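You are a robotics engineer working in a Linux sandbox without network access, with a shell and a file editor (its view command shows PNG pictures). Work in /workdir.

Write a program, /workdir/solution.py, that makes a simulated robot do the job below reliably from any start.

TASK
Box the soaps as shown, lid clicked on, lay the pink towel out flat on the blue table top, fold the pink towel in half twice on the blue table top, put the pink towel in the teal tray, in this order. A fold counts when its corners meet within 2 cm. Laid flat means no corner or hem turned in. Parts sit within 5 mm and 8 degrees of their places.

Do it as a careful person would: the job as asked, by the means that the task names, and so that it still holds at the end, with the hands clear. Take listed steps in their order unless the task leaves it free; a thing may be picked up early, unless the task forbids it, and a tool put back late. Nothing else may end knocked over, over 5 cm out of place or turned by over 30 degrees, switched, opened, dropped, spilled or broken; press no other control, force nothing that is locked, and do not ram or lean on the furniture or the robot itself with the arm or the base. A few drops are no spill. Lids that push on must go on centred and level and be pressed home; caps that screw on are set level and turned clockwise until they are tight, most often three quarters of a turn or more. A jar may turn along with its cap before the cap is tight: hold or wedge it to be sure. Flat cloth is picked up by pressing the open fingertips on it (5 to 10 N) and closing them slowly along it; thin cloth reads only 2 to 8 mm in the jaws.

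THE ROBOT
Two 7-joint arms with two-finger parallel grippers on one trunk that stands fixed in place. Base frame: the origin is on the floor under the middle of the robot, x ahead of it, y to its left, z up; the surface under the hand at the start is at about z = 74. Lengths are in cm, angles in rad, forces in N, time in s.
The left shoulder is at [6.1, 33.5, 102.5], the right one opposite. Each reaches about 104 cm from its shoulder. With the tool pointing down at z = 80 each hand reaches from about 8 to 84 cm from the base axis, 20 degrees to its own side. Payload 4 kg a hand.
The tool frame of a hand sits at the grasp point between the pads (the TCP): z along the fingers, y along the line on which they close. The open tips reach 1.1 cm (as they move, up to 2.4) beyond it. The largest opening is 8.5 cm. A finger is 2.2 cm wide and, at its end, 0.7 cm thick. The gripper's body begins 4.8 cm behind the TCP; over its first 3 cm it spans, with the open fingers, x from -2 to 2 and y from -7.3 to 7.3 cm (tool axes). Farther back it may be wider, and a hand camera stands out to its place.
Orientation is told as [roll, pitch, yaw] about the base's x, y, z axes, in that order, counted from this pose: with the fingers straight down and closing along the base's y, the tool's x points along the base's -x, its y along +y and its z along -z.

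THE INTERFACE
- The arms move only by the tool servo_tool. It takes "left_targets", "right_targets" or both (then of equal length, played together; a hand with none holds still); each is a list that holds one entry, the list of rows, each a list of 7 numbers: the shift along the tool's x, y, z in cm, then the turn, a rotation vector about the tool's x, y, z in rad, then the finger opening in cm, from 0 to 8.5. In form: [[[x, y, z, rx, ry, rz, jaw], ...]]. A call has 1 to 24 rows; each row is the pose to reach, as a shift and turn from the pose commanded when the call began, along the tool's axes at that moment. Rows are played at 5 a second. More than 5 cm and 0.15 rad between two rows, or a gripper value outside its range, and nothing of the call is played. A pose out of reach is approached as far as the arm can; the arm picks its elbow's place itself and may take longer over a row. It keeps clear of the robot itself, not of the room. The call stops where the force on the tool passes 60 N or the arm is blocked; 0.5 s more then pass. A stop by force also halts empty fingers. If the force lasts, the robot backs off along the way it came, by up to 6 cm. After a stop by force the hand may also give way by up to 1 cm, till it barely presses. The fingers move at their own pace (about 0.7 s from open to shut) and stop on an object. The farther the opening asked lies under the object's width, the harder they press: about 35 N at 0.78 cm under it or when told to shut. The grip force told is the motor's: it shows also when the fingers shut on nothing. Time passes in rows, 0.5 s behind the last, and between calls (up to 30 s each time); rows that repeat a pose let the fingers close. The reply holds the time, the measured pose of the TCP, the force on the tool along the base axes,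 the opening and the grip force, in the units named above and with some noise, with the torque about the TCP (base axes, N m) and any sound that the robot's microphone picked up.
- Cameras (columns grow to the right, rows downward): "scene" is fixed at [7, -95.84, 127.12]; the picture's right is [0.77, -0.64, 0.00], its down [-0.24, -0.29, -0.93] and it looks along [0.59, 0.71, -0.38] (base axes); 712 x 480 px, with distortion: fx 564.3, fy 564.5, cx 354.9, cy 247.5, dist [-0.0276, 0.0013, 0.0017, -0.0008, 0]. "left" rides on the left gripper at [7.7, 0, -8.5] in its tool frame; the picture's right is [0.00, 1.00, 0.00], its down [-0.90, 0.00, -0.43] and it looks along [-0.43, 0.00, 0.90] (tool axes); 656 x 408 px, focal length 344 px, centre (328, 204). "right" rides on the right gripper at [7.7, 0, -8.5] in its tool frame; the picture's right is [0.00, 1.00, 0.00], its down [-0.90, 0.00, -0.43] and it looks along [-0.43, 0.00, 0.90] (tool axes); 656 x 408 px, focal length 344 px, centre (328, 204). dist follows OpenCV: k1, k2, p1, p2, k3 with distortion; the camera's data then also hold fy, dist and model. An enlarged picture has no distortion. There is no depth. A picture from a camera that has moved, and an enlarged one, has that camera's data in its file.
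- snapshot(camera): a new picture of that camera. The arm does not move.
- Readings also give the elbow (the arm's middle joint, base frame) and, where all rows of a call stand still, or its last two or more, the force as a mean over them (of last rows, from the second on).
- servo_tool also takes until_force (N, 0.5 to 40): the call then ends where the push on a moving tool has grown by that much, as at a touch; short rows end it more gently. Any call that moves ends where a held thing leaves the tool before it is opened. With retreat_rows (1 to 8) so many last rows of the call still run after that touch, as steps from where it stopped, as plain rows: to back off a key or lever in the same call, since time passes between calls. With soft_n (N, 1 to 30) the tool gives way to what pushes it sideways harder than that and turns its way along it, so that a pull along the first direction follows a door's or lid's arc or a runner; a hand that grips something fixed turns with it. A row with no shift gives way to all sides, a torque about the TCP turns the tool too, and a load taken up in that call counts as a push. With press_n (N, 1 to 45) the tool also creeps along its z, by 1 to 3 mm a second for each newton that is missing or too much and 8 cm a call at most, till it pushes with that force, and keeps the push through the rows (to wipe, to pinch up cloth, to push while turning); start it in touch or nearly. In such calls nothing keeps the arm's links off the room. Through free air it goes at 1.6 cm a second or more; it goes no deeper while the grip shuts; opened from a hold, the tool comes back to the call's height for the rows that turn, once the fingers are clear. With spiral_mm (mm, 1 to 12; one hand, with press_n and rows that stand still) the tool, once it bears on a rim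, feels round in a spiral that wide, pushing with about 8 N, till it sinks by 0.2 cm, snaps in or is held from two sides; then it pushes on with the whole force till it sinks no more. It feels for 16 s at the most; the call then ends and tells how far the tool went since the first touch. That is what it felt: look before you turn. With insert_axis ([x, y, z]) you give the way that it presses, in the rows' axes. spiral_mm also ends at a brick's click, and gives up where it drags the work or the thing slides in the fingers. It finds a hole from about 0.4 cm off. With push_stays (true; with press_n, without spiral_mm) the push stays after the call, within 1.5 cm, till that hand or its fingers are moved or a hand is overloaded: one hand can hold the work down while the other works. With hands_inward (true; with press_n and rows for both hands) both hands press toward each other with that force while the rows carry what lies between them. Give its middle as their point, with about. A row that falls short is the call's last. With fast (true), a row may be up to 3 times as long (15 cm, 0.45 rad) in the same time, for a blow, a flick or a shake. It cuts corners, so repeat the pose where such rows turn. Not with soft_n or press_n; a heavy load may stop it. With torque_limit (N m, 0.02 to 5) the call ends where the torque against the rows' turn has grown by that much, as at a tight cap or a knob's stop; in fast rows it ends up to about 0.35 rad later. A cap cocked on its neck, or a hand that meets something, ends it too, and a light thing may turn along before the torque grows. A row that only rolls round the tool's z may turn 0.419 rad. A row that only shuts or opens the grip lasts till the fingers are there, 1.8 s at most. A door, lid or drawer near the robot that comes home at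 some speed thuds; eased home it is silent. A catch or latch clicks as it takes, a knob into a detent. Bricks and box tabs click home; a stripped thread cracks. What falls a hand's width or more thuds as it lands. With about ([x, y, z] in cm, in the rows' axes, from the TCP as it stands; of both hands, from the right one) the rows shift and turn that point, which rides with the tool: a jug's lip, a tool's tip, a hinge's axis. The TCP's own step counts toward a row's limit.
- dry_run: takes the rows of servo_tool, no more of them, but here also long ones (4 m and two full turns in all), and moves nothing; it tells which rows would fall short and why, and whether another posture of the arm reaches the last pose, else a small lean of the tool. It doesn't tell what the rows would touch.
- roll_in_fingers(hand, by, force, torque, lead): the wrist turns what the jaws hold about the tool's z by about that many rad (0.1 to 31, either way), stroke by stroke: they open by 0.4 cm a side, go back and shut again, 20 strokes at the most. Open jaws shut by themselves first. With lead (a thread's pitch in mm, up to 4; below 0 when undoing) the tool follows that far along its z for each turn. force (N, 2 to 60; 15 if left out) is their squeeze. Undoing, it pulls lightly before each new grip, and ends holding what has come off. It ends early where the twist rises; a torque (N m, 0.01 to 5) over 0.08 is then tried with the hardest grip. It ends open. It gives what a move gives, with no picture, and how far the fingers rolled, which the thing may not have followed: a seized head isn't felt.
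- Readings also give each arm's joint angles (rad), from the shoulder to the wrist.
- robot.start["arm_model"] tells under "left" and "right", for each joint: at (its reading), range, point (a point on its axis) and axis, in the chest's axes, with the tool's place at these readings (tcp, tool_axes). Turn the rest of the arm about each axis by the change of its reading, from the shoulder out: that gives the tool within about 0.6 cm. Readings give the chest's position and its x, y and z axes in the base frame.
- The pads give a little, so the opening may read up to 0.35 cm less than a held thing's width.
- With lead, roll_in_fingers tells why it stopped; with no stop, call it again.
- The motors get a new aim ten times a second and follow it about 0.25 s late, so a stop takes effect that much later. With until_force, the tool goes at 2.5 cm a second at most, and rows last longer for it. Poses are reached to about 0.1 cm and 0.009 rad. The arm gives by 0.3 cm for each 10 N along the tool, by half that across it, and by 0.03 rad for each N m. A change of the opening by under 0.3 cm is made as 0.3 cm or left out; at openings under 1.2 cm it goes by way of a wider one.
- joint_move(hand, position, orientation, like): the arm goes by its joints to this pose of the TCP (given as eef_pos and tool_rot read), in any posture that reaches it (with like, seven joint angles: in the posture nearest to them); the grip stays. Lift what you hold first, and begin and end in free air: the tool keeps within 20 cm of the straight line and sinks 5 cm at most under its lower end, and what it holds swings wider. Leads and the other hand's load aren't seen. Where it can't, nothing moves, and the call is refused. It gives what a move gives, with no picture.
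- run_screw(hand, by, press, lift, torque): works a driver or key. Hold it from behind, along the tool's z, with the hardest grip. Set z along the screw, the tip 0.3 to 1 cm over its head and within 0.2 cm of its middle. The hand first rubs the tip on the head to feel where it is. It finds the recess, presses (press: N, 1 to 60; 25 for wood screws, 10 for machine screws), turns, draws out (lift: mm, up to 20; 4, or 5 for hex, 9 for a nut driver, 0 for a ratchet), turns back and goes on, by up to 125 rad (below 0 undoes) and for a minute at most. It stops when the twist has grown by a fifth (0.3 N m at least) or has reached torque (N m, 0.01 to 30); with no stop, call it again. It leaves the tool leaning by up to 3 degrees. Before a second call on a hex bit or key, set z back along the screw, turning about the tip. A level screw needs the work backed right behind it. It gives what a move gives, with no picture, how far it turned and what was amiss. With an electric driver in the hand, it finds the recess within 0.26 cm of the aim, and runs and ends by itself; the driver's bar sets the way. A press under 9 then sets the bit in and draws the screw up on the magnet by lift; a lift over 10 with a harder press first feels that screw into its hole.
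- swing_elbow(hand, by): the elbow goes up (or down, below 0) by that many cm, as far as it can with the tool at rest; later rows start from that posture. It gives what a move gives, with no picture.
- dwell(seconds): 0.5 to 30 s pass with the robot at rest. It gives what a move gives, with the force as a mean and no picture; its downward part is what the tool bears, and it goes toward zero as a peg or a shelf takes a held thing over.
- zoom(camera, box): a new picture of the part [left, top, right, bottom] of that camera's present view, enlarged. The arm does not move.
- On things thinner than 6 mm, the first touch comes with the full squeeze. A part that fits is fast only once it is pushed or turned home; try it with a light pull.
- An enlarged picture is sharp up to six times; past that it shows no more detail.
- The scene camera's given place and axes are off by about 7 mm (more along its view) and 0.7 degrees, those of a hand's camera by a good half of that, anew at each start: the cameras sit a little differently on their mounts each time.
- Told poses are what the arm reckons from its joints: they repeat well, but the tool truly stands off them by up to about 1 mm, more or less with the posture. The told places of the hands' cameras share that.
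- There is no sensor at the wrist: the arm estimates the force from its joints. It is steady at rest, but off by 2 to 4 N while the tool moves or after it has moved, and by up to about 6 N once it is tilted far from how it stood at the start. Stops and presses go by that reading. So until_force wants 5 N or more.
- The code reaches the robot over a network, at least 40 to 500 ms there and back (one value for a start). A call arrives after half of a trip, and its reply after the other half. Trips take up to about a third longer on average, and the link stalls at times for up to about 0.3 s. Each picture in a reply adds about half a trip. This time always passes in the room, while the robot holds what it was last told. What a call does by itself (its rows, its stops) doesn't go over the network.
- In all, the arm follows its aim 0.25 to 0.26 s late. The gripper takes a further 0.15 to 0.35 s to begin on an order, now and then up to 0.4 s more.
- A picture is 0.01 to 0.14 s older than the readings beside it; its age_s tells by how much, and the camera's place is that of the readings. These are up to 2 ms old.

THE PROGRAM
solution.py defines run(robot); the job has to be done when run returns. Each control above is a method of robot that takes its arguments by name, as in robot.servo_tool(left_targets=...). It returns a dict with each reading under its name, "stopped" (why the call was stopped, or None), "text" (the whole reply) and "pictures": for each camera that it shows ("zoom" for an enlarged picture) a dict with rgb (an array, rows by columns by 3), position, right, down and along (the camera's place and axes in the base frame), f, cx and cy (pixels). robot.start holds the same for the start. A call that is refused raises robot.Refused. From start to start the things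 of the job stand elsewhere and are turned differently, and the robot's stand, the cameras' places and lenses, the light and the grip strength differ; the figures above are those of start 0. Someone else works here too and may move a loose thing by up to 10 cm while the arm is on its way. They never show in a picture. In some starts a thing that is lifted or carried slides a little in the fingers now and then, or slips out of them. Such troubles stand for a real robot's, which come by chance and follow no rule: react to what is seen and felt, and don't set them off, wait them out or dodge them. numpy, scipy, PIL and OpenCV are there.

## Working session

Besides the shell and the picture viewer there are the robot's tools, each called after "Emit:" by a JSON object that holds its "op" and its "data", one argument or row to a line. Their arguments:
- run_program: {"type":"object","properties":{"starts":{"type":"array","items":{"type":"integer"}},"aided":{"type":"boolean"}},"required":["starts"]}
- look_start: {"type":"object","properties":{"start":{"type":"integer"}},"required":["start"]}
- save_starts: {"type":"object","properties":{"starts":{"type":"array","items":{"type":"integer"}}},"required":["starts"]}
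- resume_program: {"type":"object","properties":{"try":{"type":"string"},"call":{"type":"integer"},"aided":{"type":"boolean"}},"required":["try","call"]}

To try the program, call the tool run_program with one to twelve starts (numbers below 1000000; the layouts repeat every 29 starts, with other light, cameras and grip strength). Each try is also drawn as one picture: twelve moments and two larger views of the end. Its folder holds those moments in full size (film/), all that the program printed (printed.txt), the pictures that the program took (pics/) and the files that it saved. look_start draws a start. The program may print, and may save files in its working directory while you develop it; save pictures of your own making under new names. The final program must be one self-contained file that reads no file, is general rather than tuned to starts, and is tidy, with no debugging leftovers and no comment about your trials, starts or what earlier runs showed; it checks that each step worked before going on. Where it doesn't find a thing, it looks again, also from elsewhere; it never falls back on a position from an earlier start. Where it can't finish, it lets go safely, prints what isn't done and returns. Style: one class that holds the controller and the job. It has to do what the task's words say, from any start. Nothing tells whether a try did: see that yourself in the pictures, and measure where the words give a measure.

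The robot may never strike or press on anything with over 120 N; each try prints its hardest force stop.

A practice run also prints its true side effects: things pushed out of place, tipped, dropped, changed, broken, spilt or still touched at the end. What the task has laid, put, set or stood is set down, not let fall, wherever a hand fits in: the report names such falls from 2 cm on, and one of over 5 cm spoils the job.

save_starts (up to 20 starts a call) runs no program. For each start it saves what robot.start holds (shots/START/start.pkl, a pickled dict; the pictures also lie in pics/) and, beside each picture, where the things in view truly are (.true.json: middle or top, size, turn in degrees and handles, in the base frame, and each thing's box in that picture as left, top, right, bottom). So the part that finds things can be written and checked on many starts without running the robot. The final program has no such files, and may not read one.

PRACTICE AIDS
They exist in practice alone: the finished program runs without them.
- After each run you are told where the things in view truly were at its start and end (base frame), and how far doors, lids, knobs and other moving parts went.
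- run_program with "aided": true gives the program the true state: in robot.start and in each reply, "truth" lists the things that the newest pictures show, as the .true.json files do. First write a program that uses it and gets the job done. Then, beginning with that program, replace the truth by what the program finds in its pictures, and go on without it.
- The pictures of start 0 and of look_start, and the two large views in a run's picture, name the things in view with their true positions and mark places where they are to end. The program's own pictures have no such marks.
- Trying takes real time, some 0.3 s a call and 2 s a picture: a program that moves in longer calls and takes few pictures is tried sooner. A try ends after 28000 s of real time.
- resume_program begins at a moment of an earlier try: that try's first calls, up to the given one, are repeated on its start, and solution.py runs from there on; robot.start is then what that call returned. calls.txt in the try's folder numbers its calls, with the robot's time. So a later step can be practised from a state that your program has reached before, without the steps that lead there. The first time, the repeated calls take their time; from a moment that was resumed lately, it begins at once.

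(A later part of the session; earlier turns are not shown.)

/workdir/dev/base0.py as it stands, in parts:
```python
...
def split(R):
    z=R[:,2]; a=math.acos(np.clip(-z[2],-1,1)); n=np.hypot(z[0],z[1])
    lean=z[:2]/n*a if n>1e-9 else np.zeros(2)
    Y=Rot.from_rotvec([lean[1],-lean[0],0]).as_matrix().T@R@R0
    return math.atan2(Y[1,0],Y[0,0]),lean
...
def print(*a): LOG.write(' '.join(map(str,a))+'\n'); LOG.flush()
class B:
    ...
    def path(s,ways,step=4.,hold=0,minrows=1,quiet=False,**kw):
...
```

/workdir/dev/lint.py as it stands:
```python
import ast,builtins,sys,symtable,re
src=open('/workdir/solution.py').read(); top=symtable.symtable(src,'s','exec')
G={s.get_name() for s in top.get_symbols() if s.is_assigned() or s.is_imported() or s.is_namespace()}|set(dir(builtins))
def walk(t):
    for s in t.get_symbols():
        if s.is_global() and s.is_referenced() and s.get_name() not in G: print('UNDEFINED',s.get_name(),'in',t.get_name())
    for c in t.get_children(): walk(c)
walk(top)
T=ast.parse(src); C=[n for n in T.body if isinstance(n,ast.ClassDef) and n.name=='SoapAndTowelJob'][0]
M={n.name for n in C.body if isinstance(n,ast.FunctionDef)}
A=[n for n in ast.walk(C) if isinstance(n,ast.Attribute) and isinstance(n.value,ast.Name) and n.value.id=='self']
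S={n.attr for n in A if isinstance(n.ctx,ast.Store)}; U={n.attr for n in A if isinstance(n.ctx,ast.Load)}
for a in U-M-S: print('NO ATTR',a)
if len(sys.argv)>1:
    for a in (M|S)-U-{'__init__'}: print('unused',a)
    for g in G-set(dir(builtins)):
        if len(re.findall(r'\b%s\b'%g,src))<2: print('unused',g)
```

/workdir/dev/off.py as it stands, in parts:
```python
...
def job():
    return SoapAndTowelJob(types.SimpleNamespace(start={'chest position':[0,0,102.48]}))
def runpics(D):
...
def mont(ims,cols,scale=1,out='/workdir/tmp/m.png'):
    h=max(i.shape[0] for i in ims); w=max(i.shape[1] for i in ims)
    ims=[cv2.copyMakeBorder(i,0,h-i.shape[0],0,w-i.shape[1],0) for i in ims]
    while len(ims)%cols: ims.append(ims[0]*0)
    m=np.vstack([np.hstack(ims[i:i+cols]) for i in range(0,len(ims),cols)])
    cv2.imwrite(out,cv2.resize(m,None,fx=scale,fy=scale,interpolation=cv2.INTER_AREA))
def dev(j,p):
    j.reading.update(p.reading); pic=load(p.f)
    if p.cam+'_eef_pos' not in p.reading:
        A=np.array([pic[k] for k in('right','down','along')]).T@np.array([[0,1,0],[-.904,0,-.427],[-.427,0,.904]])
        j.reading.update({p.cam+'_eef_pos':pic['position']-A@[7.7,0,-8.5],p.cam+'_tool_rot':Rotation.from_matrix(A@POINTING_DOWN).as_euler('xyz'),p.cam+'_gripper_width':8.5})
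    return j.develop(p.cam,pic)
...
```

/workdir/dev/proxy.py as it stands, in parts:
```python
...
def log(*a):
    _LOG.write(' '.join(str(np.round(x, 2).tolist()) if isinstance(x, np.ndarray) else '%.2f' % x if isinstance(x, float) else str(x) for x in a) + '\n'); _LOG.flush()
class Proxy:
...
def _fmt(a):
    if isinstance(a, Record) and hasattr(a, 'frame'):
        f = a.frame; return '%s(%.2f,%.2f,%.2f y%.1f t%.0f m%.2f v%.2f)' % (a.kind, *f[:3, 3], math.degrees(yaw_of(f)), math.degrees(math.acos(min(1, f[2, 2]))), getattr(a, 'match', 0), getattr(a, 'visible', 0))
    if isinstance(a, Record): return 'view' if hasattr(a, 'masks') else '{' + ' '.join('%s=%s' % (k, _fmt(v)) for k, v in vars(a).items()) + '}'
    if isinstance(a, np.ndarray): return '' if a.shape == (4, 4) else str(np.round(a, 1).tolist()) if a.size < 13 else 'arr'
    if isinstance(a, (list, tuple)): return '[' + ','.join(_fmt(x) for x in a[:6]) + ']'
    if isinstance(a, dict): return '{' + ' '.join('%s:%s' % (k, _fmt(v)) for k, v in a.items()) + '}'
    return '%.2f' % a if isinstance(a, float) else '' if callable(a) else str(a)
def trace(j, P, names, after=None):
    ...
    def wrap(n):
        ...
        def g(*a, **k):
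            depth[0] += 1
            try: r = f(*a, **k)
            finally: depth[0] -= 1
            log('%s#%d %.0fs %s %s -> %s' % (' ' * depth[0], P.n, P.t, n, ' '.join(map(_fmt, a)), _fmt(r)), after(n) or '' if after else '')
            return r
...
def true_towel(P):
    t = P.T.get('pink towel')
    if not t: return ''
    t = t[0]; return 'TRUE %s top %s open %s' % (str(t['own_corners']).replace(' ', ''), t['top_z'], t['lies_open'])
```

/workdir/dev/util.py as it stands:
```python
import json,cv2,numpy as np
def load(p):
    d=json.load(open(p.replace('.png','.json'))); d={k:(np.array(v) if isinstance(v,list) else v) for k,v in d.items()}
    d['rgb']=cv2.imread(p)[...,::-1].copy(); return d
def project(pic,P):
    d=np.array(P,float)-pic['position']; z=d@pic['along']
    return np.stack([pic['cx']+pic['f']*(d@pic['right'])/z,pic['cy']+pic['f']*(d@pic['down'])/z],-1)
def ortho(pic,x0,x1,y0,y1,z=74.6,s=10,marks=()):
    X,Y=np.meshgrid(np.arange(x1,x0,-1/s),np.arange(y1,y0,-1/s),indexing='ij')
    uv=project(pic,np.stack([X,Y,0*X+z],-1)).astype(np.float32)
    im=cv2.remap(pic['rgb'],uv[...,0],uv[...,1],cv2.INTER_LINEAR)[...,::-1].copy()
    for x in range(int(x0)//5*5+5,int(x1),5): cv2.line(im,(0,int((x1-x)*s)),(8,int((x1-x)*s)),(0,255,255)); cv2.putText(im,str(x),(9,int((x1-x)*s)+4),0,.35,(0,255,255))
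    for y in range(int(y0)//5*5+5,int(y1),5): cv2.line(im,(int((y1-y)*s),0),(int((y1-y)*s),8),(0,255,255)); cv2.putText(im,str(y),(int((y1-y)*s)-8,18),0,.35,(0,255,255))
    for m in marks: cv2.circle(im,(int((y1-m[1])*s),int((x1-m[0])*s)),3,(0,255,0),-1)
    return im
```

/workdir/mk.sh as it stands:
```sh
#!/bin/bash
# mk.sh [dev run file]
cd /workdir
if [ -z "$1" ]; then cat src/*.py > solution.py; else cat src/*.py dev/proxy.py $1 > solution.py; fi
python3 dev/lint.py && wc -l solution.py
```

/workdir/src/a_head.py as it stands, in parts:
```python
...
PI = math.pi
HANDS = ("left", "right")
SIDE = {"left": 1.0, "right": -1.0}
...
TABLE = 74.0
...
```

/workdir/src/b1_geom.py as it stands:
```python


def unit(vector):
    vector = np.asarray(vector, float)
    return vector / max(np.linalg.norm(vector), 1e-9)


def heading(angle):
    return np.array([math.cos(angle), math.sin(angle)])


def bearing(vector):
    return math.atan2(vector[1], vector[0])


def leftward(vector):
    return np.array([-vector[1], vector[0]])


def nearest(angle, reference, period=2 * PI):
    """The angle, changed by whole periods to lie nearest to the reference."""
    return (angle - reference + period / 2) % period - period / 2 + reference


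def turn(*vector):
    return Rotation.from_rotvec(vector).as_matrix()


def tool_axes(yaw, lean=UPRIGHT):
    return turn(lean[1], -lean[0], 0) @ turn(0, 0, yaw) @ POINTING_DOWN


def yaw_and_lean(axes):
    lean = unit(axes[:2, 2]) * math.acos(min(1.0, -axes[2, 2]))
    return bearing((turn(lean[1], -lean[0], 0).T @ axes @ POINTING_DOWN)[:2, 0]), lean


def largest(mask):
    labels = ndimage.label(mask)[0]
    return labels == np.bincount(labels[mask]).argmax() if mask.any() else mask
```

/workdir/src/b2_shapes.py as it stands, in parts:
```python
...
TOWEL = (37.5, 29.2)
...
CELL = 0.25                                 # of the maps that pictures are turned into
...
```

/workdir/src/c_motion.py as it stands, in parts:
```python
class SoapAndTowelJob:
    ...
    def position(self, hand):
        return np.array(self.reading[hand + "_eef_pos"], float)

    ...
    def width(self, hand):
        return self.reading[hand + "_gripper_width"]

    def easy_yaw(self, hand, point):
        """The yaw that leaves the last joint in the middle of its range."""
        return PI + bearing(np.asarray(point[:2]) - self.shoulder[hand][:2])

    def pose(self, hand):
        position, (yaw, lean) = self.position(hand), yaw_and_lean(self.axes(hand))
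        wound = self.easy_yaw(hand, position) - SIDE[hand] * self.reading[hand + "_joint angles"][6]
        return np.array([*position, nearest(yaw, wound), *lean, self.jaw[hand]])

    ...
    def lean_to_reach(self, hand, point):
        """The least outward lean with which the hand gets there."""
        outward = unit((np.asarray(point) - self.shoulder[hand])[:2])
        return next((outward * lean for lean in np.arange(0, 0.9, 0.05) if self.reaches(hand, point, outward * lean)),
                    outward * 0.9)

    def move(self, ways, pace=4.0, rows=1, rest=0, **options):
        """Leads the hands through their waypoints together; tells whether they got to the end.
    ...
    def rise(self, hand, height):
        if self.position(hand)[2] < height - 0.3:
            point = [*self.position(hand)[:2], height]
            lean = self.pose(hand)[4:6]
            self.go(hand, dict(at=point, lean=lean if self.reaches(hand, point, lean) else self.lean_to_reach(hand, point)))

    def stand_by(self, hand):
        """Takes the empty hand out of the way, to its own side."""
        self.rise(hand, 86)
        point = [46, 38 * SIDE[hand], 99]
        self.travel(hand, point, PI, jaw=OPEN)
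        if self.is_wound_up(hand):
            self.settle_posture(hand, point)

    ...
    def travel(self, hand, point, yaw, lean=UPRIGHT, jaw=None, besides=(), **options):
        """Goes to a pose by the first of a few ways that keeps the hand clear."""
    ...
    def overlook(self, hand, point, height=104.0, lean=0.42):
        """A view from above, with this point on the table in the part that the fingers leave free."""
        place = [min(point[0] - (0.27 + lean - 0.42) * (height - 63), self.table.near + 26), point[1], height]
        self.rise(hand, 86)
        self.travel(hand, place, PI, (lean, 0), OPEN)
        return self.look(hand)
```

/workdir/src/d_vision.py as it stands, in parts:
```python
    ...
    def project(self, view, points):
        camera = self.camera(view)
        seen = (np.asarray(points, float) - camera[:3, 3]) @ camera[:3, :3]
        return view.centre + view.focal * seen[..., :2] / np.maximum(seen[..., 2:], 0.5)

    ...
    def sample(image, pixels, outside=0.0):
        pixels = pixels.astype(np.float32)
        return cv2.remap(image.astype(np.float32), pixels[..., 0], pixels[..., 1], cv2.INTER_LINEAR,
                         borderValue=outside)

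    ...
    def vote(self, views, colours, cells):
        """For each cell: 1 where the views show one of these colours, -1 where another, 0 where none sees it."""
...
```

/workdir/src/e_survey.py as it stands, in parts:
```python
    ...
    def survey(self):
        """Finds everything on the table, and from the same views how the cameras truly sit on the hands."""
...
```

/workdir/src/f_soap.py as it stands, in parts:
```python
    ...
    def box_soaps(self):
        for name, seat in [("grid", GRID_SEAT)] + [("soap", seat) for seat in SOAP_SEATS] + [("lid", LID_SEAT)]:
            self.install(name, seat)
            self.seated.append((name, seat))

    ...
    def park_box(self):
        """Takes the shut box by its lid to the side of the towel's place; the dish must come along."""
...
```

View /workdir/tmp/m.png

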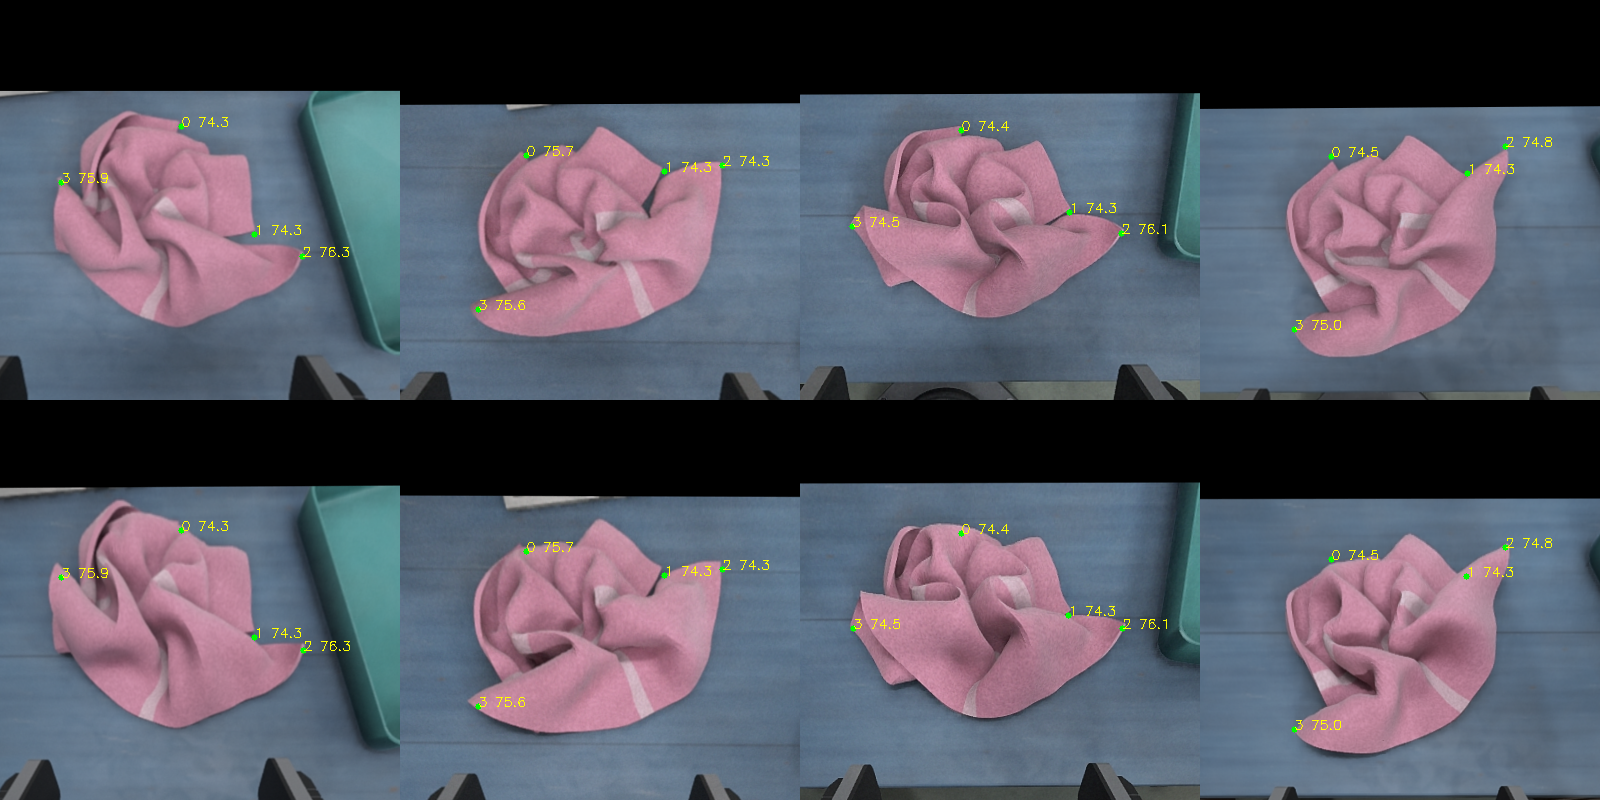

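```bash
cd /workdir; cat > src/g_towel_eye.py <<'EOF'

    # ------------------------------------------------------------------ seeing the towel

    def see_towel(self, height=TABLE + 0.5):
        """The towel's outline at this height, from as many views as it takes to see all of it."""
        cells = self.cells((self.table.near - 4, -60), (self.table.near + 52, self.table.left), height)
        search = [(self.table.near + 18, y) for y in (0, 25, -18)]
        views, target = [], self.cloth.mean(axis=0) if len(self.cloth) else search[0]
        for _ in range(5):
            views.append(self.overlook("left", (target[0], max(target[1], -15)), 111))
            towel = self.trace_towel(views, cells)
            if towel is not None and towel.unseen is None:
                break
            target = search[len(views) % 3] if towel is None else towel.unseen
        if towel is None:
            raise RuntimeError("the towel is not to be seen")
        self.cloth = towel.area
        return towel

    def trace_towel(self, views, cells):
        """The outline (anticlockwise, CELL apart), how sharply it turns, and where stripes end on it."""
        pink = ndimage.binary_opening(self.vote(views, ["pink"], cells) > 0)
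        mask = cv2.morphologyEx(pink.astype(np.uint8), cv2.MORPH_CLOSE, np.ones((9, 9))) > 0
        mask = ndimage.binary_fill_holes(largest(mask & (self.vote(views, ["blue", "teal"], cells) <= 0)))
        if mask.sum() * CELL ** 2 < 60:
            return None
        cut = ndimage.binary_dilation(mask, iterations=2) & (self.vote(views, [], cells) == 0)
        border = max(cv2.findContours(mask.astype(np.uint8), cv2.RETR_EXTERNAL, cv2.CHAIN_APPROX_NONE)[0], key=len)
        border = ndimage.gaussian_filter1d(cells[border[::-1, 0, 1], border[::-1, 0, 0], :2], 1.0, axis=0, mode="wrap")
        border = border if cv2.contourArea(border.astype(np.float32), True) > 0 else border[::-1]
        run = np.r_[0, np.cumsum(np.linalg.norm(np.diff(border, axis=0), axis=1))]
        outline = np.stack([np.interp(np.arange(0, run[-1], CELL), run, part) for part in border.T], axis=1)
        before, after = outline - np.roll(outline, 9, axis=0), np.roll(outline, -9, axis=0) - outline
        bend = nearest(bearing(after.T) - bearing(before.T), 0)
        inward = heading(bearing(before.T) + (bend + PI) / 2).T
        outline -= inward * CELL / 2
        probes = np.pad(outline[:, None] + inward[:, None] * np.array([[0.7], [1.1], [1.5]]), ((0, 0), (0, 0), (0, 1)),
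                        constant_values=cells[0, 0, 2])
        redness = np.max([np.where(self.sample(view.hidden, pixels, 1.0) < 0.5,
                                   self.sample(np.log(view.rgb[..., 0] / view.rgb[..., 1]), pixels), -1)
                          for view in views for pixels in [self.project(view, probes)]], axis=0).mean(axis=1)
        pale, count = ndimage.label(ndimage.uniform_filter1d(redness, 3) < 0.6 * np.median(redness))
        return Record(outline=outline, bend=bend, inward=inward, area=cells[::4, ::4][mask[::4, ::4], :2],
                      stripes=[int(np.flatnonzero(pale == k + 1).mean()) for k in range(count)],
                      unseen=cells[cut, :2].mean(axis=0) if cut.sum() > 4 else None, views=views)

    @staticmethod
    def long_hems(towel):
        """Pairs of outline points half a long hem either side of a stripe's end, the likeliest corners first."""
        pairs, count = [], len(towel.outline)
        walk = np.arange(int(0.3 * TOWEL[0] / CELL), int(0.62 * TOWEL[0] / CELL))
        for stripe in towel.stripes:
            ends, score = [], 0.0
            for way in (-1, 1):
                places = (stripe + way * walk) % count
                passed = np.maximum.accumulate(np.maximum(np.roll(towel.bend, way * 12)[places] - 0.9, 0))
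                worth = np.minimum(towel.bend[places], 1.6) - ((walk * CELL - 0.48 * TOWEL[0]) / 3.5) ** 2 - 0.5 * passed
                near = abs(walk - walk[worth.argmax()]) <= 4
                ends.append(places[near][towel.bend[places[near]].argmax()])
                score += worth.max()
            pairs.append(Record(ends=ends, score=score))
        return sorted(pairs, key=lambda pair: -pair.score)

    @staticmethod
    def quadrangle(towel):
        """The corners of four lines along the outline: near left, near right, far right, far left.

        Also, how far each corner is from the cloth, and how far the outline strays from the lines.
        """
        corners = cv2.boxPoints(cv2.minAreaRect(towel.outline.astype(np.float32))).astype(float)
        corners = corners[np.argsort((bearing((corners - corners.mean(axis=0)).T) - PI / 2) % (2 * PI))]
        lines, stray = [], 0.0
        for start, end in zip(corners, np.roll(corners, -1, axis=0)):
            length, offsets = np.linalg.norm(end - start), towel.outline - start
            along, inside = offsets @ unit(end - start), offsets @ leftward(unit(end - start))
            points = towel.outline[(along > 2) & (along < length - 2) & (towel.inward @ leftward(unit(end - start)) > 0.6)
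                                   & (inside < 6)]
            line = cv2.fitLine(np.float32(points if len(points) > 8 else [start, end]), cv2.DIST_L1, 0, 0.01, 0.01)[:, 0]
            normal = leftward(line[:2])
            lines.append((normal, normal @ line[2:]))
            stray = max([stray, *abs(points @ normal - lines[-1][1])])
        corners = np.array([np.linalg.lstsq([lines[k - 1][0], lines[k][0]], [lines[k - 1][1], lines[k][1]], rcond=None)[0]
                            for k in range(4)])
        gaps = np.linalg.norm(towel.outline - corners[:, None], axis=2)
        return Record(corners=corners, tips=towel.outline[gaps.argmin(axis=1)], gaps=gaps.min(axis=1), stray=stray,
                      sides=np.linalg.norm(np.roll(corners, -1, axis=0) - corners, axis=1))
EOF
python3 - <<'EOF'
p='/workdir/src/b1_geom.py'; s=open(p).read()
s=s.replace("np.array([math.cos(angle), math.sin(angle)])","np.array([np.cos(angle), np.sin(angle)])").replace("math.atan2(vector[1], vector[0])","np.arctan2(vector[1], vector[0])")
open(p,'w').write(s)
EOF
cat >> dev/off.py <<'EOF'
def restore(D,name='boxed'):
    P=runpics(D); j=job(); vars(j).update(pickle.load(open(D+'/'+name+'.pkl','rb'))); return j,P
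def topview(j,v,c,z,R=22,s=10):
    x,y=np.meshgrid(np.arange(R,-R,-1/s),np.arange(R,-R,-1/s),indexing='ij')
    im=np.clip(j.sample(v.rgb,j.project(v,np.stack([x+c[0],y+c[1],x*0+z],-1)))[...,::-1]*110,0,255).astype(np.uint8).copy()
    return im,lambda q:(int(round((R-(q[1]-c[1]))*s)),int(round((R-(q[0]-c[0]))*s)))
def show_towel(j,v,tw,C=None,z=75,R=22,s=10):
    im,px=topview(j,v,tw.area.mean(0),z,R,s)
    for q in tw.outline[::3]: cv2.circle(im,px(q),1,(255,255,0),-1)
    for k in tw.stripes: cv2.circle(im,px(tw.outline[k]),5,(255,0,0),2)
    H=j.long_hems(tw)
    for h in H[:1]:
        for k in h.ends: cv2.arrowedLine(im,px(tw.outline[k]),px(tw.outline[k]+3*tw.inward[k]),(0,0,255),2)
    cv2.putText(im,' '.join('%.1f'%h.score for h in H),(5,15),0,0.5,(255,255,255))
    for i,q in enumerate(C if C is not None else []): cv2.circle(im,px(q),3,(0,255,0),-1); cv2.putText(im,'%d'%i,px(q),0,0.45,(0,255,255))
    return im
EOF
cat > tmp/t6.py <<'EOF'
exec(open('/workdir/dev/off.py').read())
ims=[]
for D in sorted(glob.glob('runs/023_start*')):
    j,P=restore(D); p=P[-2]
    v=dev(j,p); C=np.array([t for t in p.truth if t['name']=='pink towel'][0]['own_corners'])
    cells = j.cells((j.table.near - 4, -60), (j.table.near + 52, j.table.left), 75.2)
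    tw=j.trace_towel([v],cells); print(tw.unseen); ims.append(show_towel(j,v,tw,C,75.2,20))
mont(ims[:8],4,1)
EOF
python3 tmp/t6.py
```

```text
None
None
None
None
```

View /workdir/tmp/m.png

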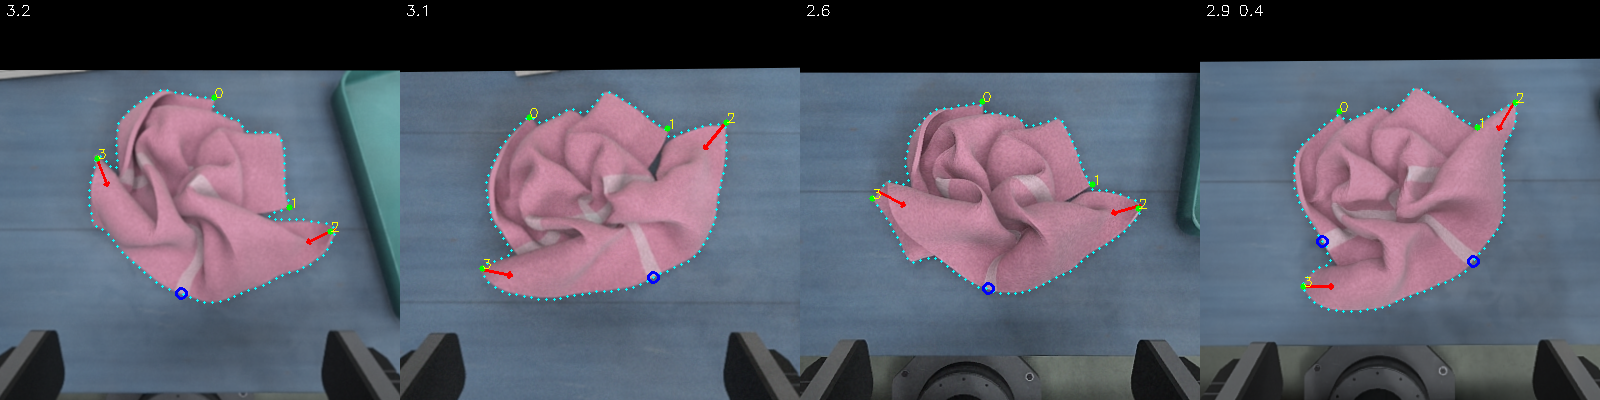

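```bash
cd /workdir; cat > src/h_towel.py <<'EOF'

    # ------------------------------------------------------------------ handling cloth

    def pinch(self, bites, jaw, force=8, height=TABLE + 4.5):
        """Presses the open fingertips on the cloth and shuts them; tells whether every hand has some.

        A bite has the hand's yaw and lean, and where the TCP is with the fingers open and with them shut.
        """
        for hand, bite in bites.items():
            self.rise(hand, 86)
            self.travel(hand, [*bite.open, 86], bite.yaw, bite.lean, jaw)
        self.move({hand: [dict(at=[*bite.open, height])] for hand, bite in bites.items()}, pace=1.5, until_force=12)
        self.move({hand: [{}] for hand in bites}, rows=12, press_n=force)
        for rows in (14, 5, 5):
            if self.move({hand: [dict(at=[*bite.shut, self.position(hand)[2] + 0.1], jaw=0)] for hand, bite in bites.items()},
                         rows=rows, rest=2, press_n=force):
                break
        self.move({hand: [dict(by=[0, 0, 1.5])] for hand in bites}, rows=2, rest=1)
        if self.hold_cloth(bites):
            return True
        self.release(bites)
        return False

    def hold_cloth(self, hands):
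        return all(self.width(hand) > 0.12 for hand in hands)

    def lead(self, ways, **options):
        """Moves hands that hold cloth, waypoint by waypoint; tells whether they still hold it."""
        for _ in range(3):
            if self.move(ways, **options) or not self.hold_cloth(ways):
                break
            ways = {hand: way[-1:] for hand, way in ways.items()}
        return self.hold_cloth(ways)

    def release(self, hands, jaw=4.0):
        self.move({hand: [dict(jaw=jaw)] for hand in hands}, rows=4)
        self.move({hand: [dict(by=[0, 0, 2]), dict(by=[0, 0, 7])] for hand in hands}, pace=2)

    def corner_bite(self, hand, point, inward, facing):
        """A bite across a corner. The hand is later to turn the corner's middle line to this bearing."""
        swing = nearest(bearing(inward) - facing, 0)
        easy = self.easy_yaw(hand, point)
        flip = min((0, PI), key=lambda flip: max(abs(nearest(facing + flip, easy) + swing - easy), 2.2))
        middle = point + 1.6 * inward
        return Record(open=middle, shut=middle, yaw=facing + flip + swing, lean=self.lean_to_reach(hand, [*middle, 86]),
                      flip=flip)

    # ------------------------------------------------------------------ laying the towel out

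    def spread_towel(self):
        """Shakes the towel out by two corners, over and over till it lies flat; gives its corners."""
        for _ in range(10):
            towel = self.see_towel()
            shape = self.quadrangle(towel)
            if self.is_flat(shape):
                return shape.corners
            ends = self.long_hems(towel)[0].ends
            ends = sorted(ends, key=lambda end: -towel.outline[end, 1])
            bites = {hand: self.corner_bite(hand, towel.outline[end], towel.inward[end], -SIDE[hand] * PI / 2)
                     for hand, end in zip(HANDS, ends)}
            if self.pinch(bites, 5.0, 7, TABLE + 5.5):
                self.lay_out(bites)
            self.stand_by("right")
        raise RuntimeError("the towel does not lie flat")

    def is_flat(self, shape):
        return (abs(shape.sides - np.tile(TOWEL, 2)).max() < 1.2 and shape.gaps.max() < 1.3 and shape.stray < 1.0)

    def lay_out(self, bites):
        """Hangs the stretched towel over the table's edge and draws it up onto the top."""
        def both(*stations):
            return {hand: [dict(at=[self.table.near + x, self.lane + SIDE[hand] * half, z], lean=(lean, 0),
                                yaw=bite.flip - SIDE[hand] * (PI / 2 + ease)) for x, z, lean, ease in stations]
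                    for hand, bite in bites.items()}

        half = min(np.linalg.norm(self.position("left") - self.position("right")), 30) / 2
        self.lead({hand: [dict(by=[0, 0, 12], lean=self.lean_to_reach(hand, self.position(hand) + [0, 0, 12]))] for hand in HANDS})
        self.lead(both((16, 111, 0.2, 0)))
        slack = None
        while half < 23.5 and self.hold_cloth(HANDS):
            half += 0.7
            self.lead(both((16, 111, 0.2, 0)), rest=2)
            pull = (self.reading["right_force"][1] - self.reading["left_force"][1]) / 2
            slack = pull if slack is None else min(slack, pull)
            if pull > min(slack + 2.5, 5):
                break
        half -= 0.3
        self.lead(both((-2, 110, 0, 0)), pace=2.5)
        self.lead(both((-2, 92, 0, 0), (5, 86, 0, 0), (15, 80, 0, 0), (24, 78, 0, 0.3), (29.5, 76.9, 0, 0.5)), pace=2.5)
        self.release(HANDS)
EOF
cat > dev/run_towel.py <<'EOF'
def dump(j,P,name):
    _pk.dump({k:v for k,v in vars(j).items() if k not in('robot','view') and not callable(v)},open(name+'.pkl','wb')); log('DUMP',name,'call',P.n)
def resume(j,P):
    import glob
    best=None
    for f in glob.glob('/workdir/runs/*/*.pkl'):
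        if 'shots' in f: continue
        S=_pk.load(open(f,'rb'))
        if 'reading' in S and abs(S['reading'].get('t',-1)-P.start.get('t',-9))<1e-6 and np.allclose(S['reading']['left_eef_pos'],P.start.get('left_eef_pos',S['reading']['left_eef_pos']),atol=.1): best=(f,S)
    if best: vars(j).update(best[1]); P.R.update({k:v for k,v in j.reading.items() if k not in('pictures','truth','text','arm_model')}); log('resumed',best[0]); return _os.path.basename(best[0])[:-4]
def run(robot):
    import traceback
    t0=_time.time(); P=Proxy(robot)
    robot.start.setdefault('chest position',[0,0,102.48]); j=SoapAndTowelJob(P)
    def hands(): return ' '.join('%s %s w%.2f F%s'%(h[0],np.round(j.pose(h)[:4],1).tolist(),j.width(h),j.reading[h+'_force']) for h in HANDS).replace(', ',',')
    def after(n):
        if n=='see_towel': return '\n      '+true_towel(P)
        if n in('pinch','lead','release'): return hands()
    trace(j,P,'settle_posture install slide look_round park_box see_towel quadrangle pinch lay_out lead spread_towel'.split(),after)
    try:
        stage=resume(j,P) if robot.start.get('t',1)>0 else None
        STAGES(j,P,stage)
    except Exception: log(traceback.format_exc()); print(traceback.format_exc()[-200:])
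    log('END',P.t,_time.time()-t0)
def STAGES(j,P,stage):
    if stage is None:
        j.survey(); j.stand_by('right'); j.box_soaps(); j.park_box(); dump(j,P,'boxed')
    import builtins
    n=[0]; f=j.see_towel
    def g(*a):
        n[0]+=1
        r=f(*a)
        if n[0]>2: raise RuntimeError('enough')
        return r
    j.see_towel=g
    j.spread_towel(); dump(j,P,'flat')
EOF
python3 - <<'EOF'
p='/workdir/dev/proxy.py'; s=open(p).read()
s=s.replace("""    if isinstance(a, Record): return 'view'""","""    if isinstance(a, Record) and hasattr(a, 'outline'): return 'towel'
    if isinstance(a, Record): return 'view'""")
s=s.replace("n, ' '.join(map(_fmt, a)), _fmt(r))","n, '' if n in ('lead','lay_out','pinch') else ' '.join(map(_fmt, a)), _fmt(r))")
open(p,'w').write(s)
EOF
./mk.sh dev/run_towel.py; tail -8 runs/023_start1/calls.txt | cut -c1-100
```

```text
1277 solution.py
99 186.0 s servo_tool
100 187.4 s servo_tool
101 187.5 s snapshot
102 188.5 s servo_tool
103 192.3 s servo_tool
104 192.4 s snapshot
105 194.2 s servo_tool
106 194.4 s snapshot
```

Emit:
{"op": "resume_program", "data": {
  "try": "023_start1",
  "call": 101,
  "aided": true
}}

```text
start 1: the program ran to its end; ended at 188 s after 0 calls; force stops 0; side effects: none; picture: runs/024_start1/film.png
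truly, at the start (base frame, cm): soap dish middle [56.1, 25.8, 75.1], turned -96.0 degrees; drain grid middle [42.1, 26.0, 75.4], turned -92.0 degrees; green soap middle [53.3, 43.9, 75.2], turned 16.0 degrees; green soap middle [38.7, 14.7, 75.2], turned -88.0 degrees; soap dish lid middle [82.7, 34.6, 75.4], turned -15.0 degrees; pink towel middle [54.7, -5.5, 76.1], its own corners [[64.4, -7.6, 74.3], [53.4, -15.1, 74.3], [51.0, -19.2, 76.3], [58.3, 4.1, 75.9]], 31% lying open; blue table top top [69.2, -3.0, 74.0], turned -90.0 degrees; towel tray top [56.4, -33.2, 74.4], turned -73.0 degrees; teal tray middle [56.4, -33.2, 75.7], turned -73.0 degrees; leaflet middle [80.6, 6.2, 87.3], turned -96.0 degrees
truly, at the end (base frame, cm): soap dish middle [51.2, 38.6, 75.1], turned 0.0 degrees; soap dish lid middle [51.2, 38.6, 76.6], turned 0.0 degrees; pink towel middle [54.7, -5.5, 76.1], its own corners [[64.4, -7.6, 74.3], [53.4, -15.1, 74.3], [51.0, -19.2, 76.3], [58.3, 4.1, 75.9]], 31% lying open; blue table top top [69.2, -3.0, 74.0], turned -90.0 degrees; towel tray top [56.4, -33.2, 74.4], turned -73.0 degrees; teal tray middle [56.4, -33.2, 75.7], turned -73.0 degrees
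 line 1262, in run
    stage=resume(j,P) if robot.start.get('t',1)>0 else None
          ~~~~~~^^^^^
  File "solution.py", line 1249, in resume
    S=_pk.load(open(f,'rb'))
EOFError: Ran out of input
```

```bash
cd /workdir; python3 - <<'EOF'
p='/workdir/dev/run_towel.py'; s=open(p).read()
a=s.index("def resume"); b=s.index("def run(")
s=s[:a]+'''START=int(_os.getcwd().split('start')[-1].split('/')[0]) if 'start' in _os.getcwd() else -1
def resume(j,P):
    import glob
    runs,name=open('/workdir/tmp/resume.txt').read().split()
    f=[g for r in runs.split(',') for g in glob.glob('/workdir/runs/%s_start%d/%s.pkl'%(r,START,name))][0]
    vars(j).update(_pk.load(open(f,'rb'))); P.R.update({k:v for k,v in j.reading.items() if k not in('pictures','truth','text','arm_model')}); log('resumed',f); return name
'''+s[b:]
s=s[:s.index("def STAGES")]
open('/workdir/dev/run_towel.py','w').write(s)
EOF
cat > dev/s_spread.py <<'EOF'
def STAGES(j,P,stage):
    if stage is None:
        j.survey(); j.stand_by('right'); j.box_soaps(); j.park_box(); dump(j,P,'boxed')
    n=[0]; f=j.see_towel
    def g(*a):
        n[0]+=1
        r=f(*a)
        if n[0]>2: raise RuntimeError('enough')
        return r
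    j.see_towel=g
    j.spread_towel(); dump(j,P,'flat')
EOF
cat > mk.sh <<'EOF'
#!/bin/bash
# mk.sh [dev files...]   (no args: final plain build)
cd /workdir
if [ -z "$1" ]; then cat src/*.py > solution.py; else cat src/*.py dev/proxy.py "$@" > solution.py; fi
python3 dev/lint.py && wc -l solution.py
EOF
echo "023 boxed" > tmp/resume.txt; ./mk.sh dev/run_towel.py dev/s_spread.py
```

```text
1274 solution.py
```

Emit:
{"op": "resume_program", "data": {
  "try": "023_start1",
  "call": 101,
  "aided": true
}}

```text
start 1: the program ran to its end; ended at 288 s after 41 calls; force stops 0; side effects: none; picture: runs/025_start1/film.png
truly, at the start (base frame, cm): soap dish middle [56.1, 25.8, 75.1], turned -96.0 degrees; drain grid middle [42.1, 26.0, 75.4], turned -92.0 degrees; green soap middle [53.3, 43.9, 75.2], turned 16.0 degrees; green soap middle [38.7, 14.7, 75.2], turned -88.0 degrees; soap dish lid middle [82.7, 34.6, 75.4], turned -15.0 degrees; pink towel middle [54.7, -5.5, 76.1], its own corners [[64.4, -7.6, 74.3], [53.4, -15.1, 74.3], [51.0, -19.2, 76.3], [58.3, 4.1, 75.9]], 31% lying open; blue table top top [69.2, -3.0, 74.0], turned -90.0 degrees; towel tray top [56.4, -33.2, 74.4], turned -73.0 degrees; teal tray middle [56.4, -33.2, 75.7], turned -73.0 degrees; leaflet middle [80.6, 6.2, 87.3], turned -96.0 degrees
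truly, at the end (base frame, cm): soap dish middle [51.2, 38.6, 75.1], turned 0.0 degrees; soap dish lid middle [51.2, 38.6, 76.6], turned 0.0 degrees; pink towel middle [54.8, 9.4, 74.7], its own corners [[49.7, 30.8, 75.1], [37.5, -4.2, 74.7], [65.9, -11.3, 74.3], [65.0, 25.1, 76.3]], 77% lying open; blue table top top [69.2, -3.0, 74.0], turned -90.0 degrees; towel tray top [56.4, -33.2, 74.4], turned -73.0 degrees; teal tray middle [56.4, -33.2, 75.7], turned -73.0 degrees
e 1151, in spread_towel
    towel = self.see_towel()
  File "solution.py", line 1271, in g
    if n[0]>2: raise RuntimeError('enough')
               ^^^^^^^^^^^^^^^^^^^^^^^^^^^^
RuntimeError: enough
```

```bash
cd /workdir; cut -c1-260 runs/025_start1/log.txt
```

```text
resumed /workdir/runs/023_start1/boxed.pkl
 #3 192s see_towel  -> towel 
      TRUE [[64.4,-7.6,74.3],[53.4,-15.1,74.3],[51.0,-19.2,76.3],[58.3,4.1,75.9]] top 80.4 open 0.31
 #3 192s quadrangle towel -> {corners=[[52.70000076293945, 6.400000095367432], [42.79999923706055, -7.5], [52.70000076293945, -26.299999237060547], [67.0999984741211, -1.600000023841858]] tips=[[53.2, 5.1], [43.6, -7.5], [51.1, -20.0], [65.3, -2.1]] gaps=[1.4,
 #9 210s pinch  -> True l [57.2,3.4,78.0,3.6] w0.60 F[1.0,0.5,0.3] r [50.7,-18.5,77.6,2.0] w0.47 F[0.3,-0.2,1.0]
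  #10 211s lead  -> True l [57.2,3.4,90.1,3.6] w0.60 F[0.2,0.8,-1.4] r [50.7,-18.6,89.7,2.0] w0.47 F[0.9,-0.5,-0.7]
  #11 214s lead  -> True l [50.3,18.3,110.9,4.7] w0.47 F[0.6,-0.8,-1.2] r [50.3,-4.6,111.0,1.6] w0.45 F[-0.1,0.8,-0.6]
  #12 215s lead  -> True l [50.2,19.0,111.0,4.7] w0.47 F[1.0,0.1,-1.1] r [50.2,-5.2,111.0,1.6] w0.45 F[-0.3,0.5,0.4]
  #13 216s lead  -> True l [50.2,19.7,111.1,4.7] w0.47 F[0.1,0.4,-1.2] r [50.2,-5.9,111.0,1.6] w0.45 F[-0.7,0.2,0.2]
  #14 218s lead  -> True l [50.3,20.3,111.0,4.7] w0.47 F[-0.9,-1.1,-1.0] r [50.3,-6.7,110.9,1.6] w0.45 F[-1.2,-0.1,0.3]
  #15 219s lead  -> True l [50.3,21.1,110.9,4.7] w0.47 F[-1.3,-0.5,-1.5] r [50.2,-7.4,111.0,1.6] w0.45 F[-1.2,-0.1,-0.2]
  #16 220s lead  -> True l [50.3,21.8,111.0,4.7] w0.47 F[-0.3,-0.8,-0.5] r [50.3,-8.1,111.0,1.6] w0.45 F[0.1,1.0,0.2]
  #17 221s lead  -> True l [50.2,22.4,111.0,4.7] w0.47 F[0.5,-0.8,-0.9] r [50.3,-8.8,111.0,1.6] w0.45 F[0.7,0.7,0.2]
  #18 223s lead  -> True l [50.3,23.2,111.0,4.7] w0.47 F[-0.4,0.3,-0.1] r [50.2,-9.5,111.0,1.6] w0.45 F[-0.5,0.4,1.2]
  #19 224s lead  -> True l [50.3,23.9,111.0,4.7] w0.47 F[-1.3,-0.6,0.4] r [50.3,-10.2,111.0,1.6] w0.45 F[-0.4,-0.6,-0.3]
  #20 225s lead  -> True l [50.2,24.6,111.0,4.7] w0.47 F[-1.0,-0.7,-0.5] r [50.3,-10.9,111.0,1.6] w0.45 F[-0.9,1.0,0.8]
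  #21 226s lead  -> True l [50.3,25.2,111.0,4.7] w0.47 F[0.5,-0.9,-0.3] r [50.2,-11.5,111.0,1.6] w0.45 F[-0.2,1.8,0.6]
  #22 228s lead  -> True l [50.2,25.8,111.0,4.7] w0.47 F[-0.6,-4.7,-0.7] r [50.3,-12.1,111.0,1.6] w0.45 F[-1.4,5.6,1.2]
  #23 230s lead  -> True l [32.3,25.8,110.1,4.7] w0.45 F[-0.2,-4.5,-1.4] r [32.2,-12.0,110.0,1.6] w0.40 F[-0.1,4.6,0.8]
  #24 235s lead  -> True l [63.6,25.8,77.0,4.2] w0.47 F[-3.1,-3.2,6.0] r [63.6,-11.8,76.9,2.1] w0.40 F[-1.8,2.9,2.5]
 #26 241s lay_out  -> None 
 #30 247s see_towel  -> towel 
      TRUE [[50.1,30.6,74.3],[39.2,-5.4,74.8],[66.0,-10.7,76.3],[65.2,24.9,76.9]] top 77.2 open 0.73
 #30 247s quadrangle towel -> {corners=[[49.099998474121094, 30.399999618530273], [37.20000076293945, -5.199999809265137], [66.0, -10.800000190734863], [63.5, 26.600000381469727]] tips=[[49.8, 30.1], [39.1, -4.8], [66.1, -11.1], [63.3, 27.0]] gaps=[0.8, 2.0, 0
   ! #36 {'stopped': 'stopped in row 3 (right hand): the held thing left the tool; the commanded pose is now the measured one', 'stopped in row 3 (right hand)': 'the held thing left the tool; the commanded pose is now the measured one'}
 #38 280s pinch  -> False l [50.6,28.9,87.0,5.2] w4.05 F[0.3,-0.6,-1.1] r [40.7,-4.6,86.8,3.8] w4.00 F[0.2,-1.9,-0.2]
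 #41 288s see_towel  -> towel 
      TRUE [[49.7,30.8,75.1],[37.5,-4.2,74.7],[65.9,-11.3,74.3],[65.0,25.1,76.3]] top 77.2 open 0.77
Traceback (most recent call last):
  File "solution.py", line 1261, in run
    STAGES(j,P,stage)
    ~~~~~~^^^^^^^^^^^
  File "solution.py", line 1274, in STAGES
    j.spread_towel(); dump(j,P,'flat')
    ~~~~~~~~~~~~~~^^
  File "solution.py", line 1229, in g
    try: r = f(*a, **k)
             ~^^^^^^^^^
  File "solution.py", line 1151, in spread_towel
    towel = self.see_towel()
  File "solution.py", line 1271, in g
    if n[0]>2: raise RuntimeError('enough')
               ^^^^^^^^^^^^^^^^^^^^^^^^^^^^
RuntimeError: enough

END 287.50 164.98
```

```bash
cd /workdir; cat > dev/tv.py <<'EOF'
exec(open('/workdir/dev/off.py').read())
# tv.py statefile runs... : top views of the towel in the overhead pictures
ims=[]; R=int(os.environ.get('R',24)); s=int(os.environ.get('S',9)); last=int(os.environ.get('N',99))
for D in [d for a in sys.argv[1:] for d in sorted(glob.glob('/workdir/runs/%s*'%a))]:
    st=D.split('_')[-1]; f=sorted(glob.glob('/workdir/runs/*_%s/boxed.pkl'%st),key=lambda f:(os.path.getsize(f)>0,f.startswith(D),f))[-1]
    j=job(); vars(j).update(pickle.load(open(f,'rb'))); own=[]
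    for p in runpics(D):
        t=[t for t in p.truth or [] if t['name']=='pink towel']
        if p.cam!='left' or p.n==0 or 'left_eef_pos' not in p.reading or p.reading['left_eef_pos'][2]<109: continue
        v=dev(j,p); cells=j.cells((j.table.near-4,-60),(j.table.near+52,j.table.left),74.5); tw=j.trace_towel([v],cells)
        if tw is None: continue
        im=show_towel(j,v,tw,t[0]['own_corners'] if t else None,74.5,R,s); cv2.putText(im,'%s #%d %s'%(D[-11:],p.n,t[0]['lies_open'] if t else ''),(5,35),0,0.5,(255,255,255)); own.append(im)
    ims+=own[-last:]
mont(ims,min(len(ims),int(os.environ.get('C',4))),1)
EOF
python3 dev/tv.py 025; ls runs/025_start1/film | head -20
```

```text
00_187s.png
01_200s.png
02_200s.png
03_211s.png
04_223s.png
05_235s.png
06_235s.png
07_252s.png
08_271s.png
09_288s.png
10_288s.png
11_288s.png
```

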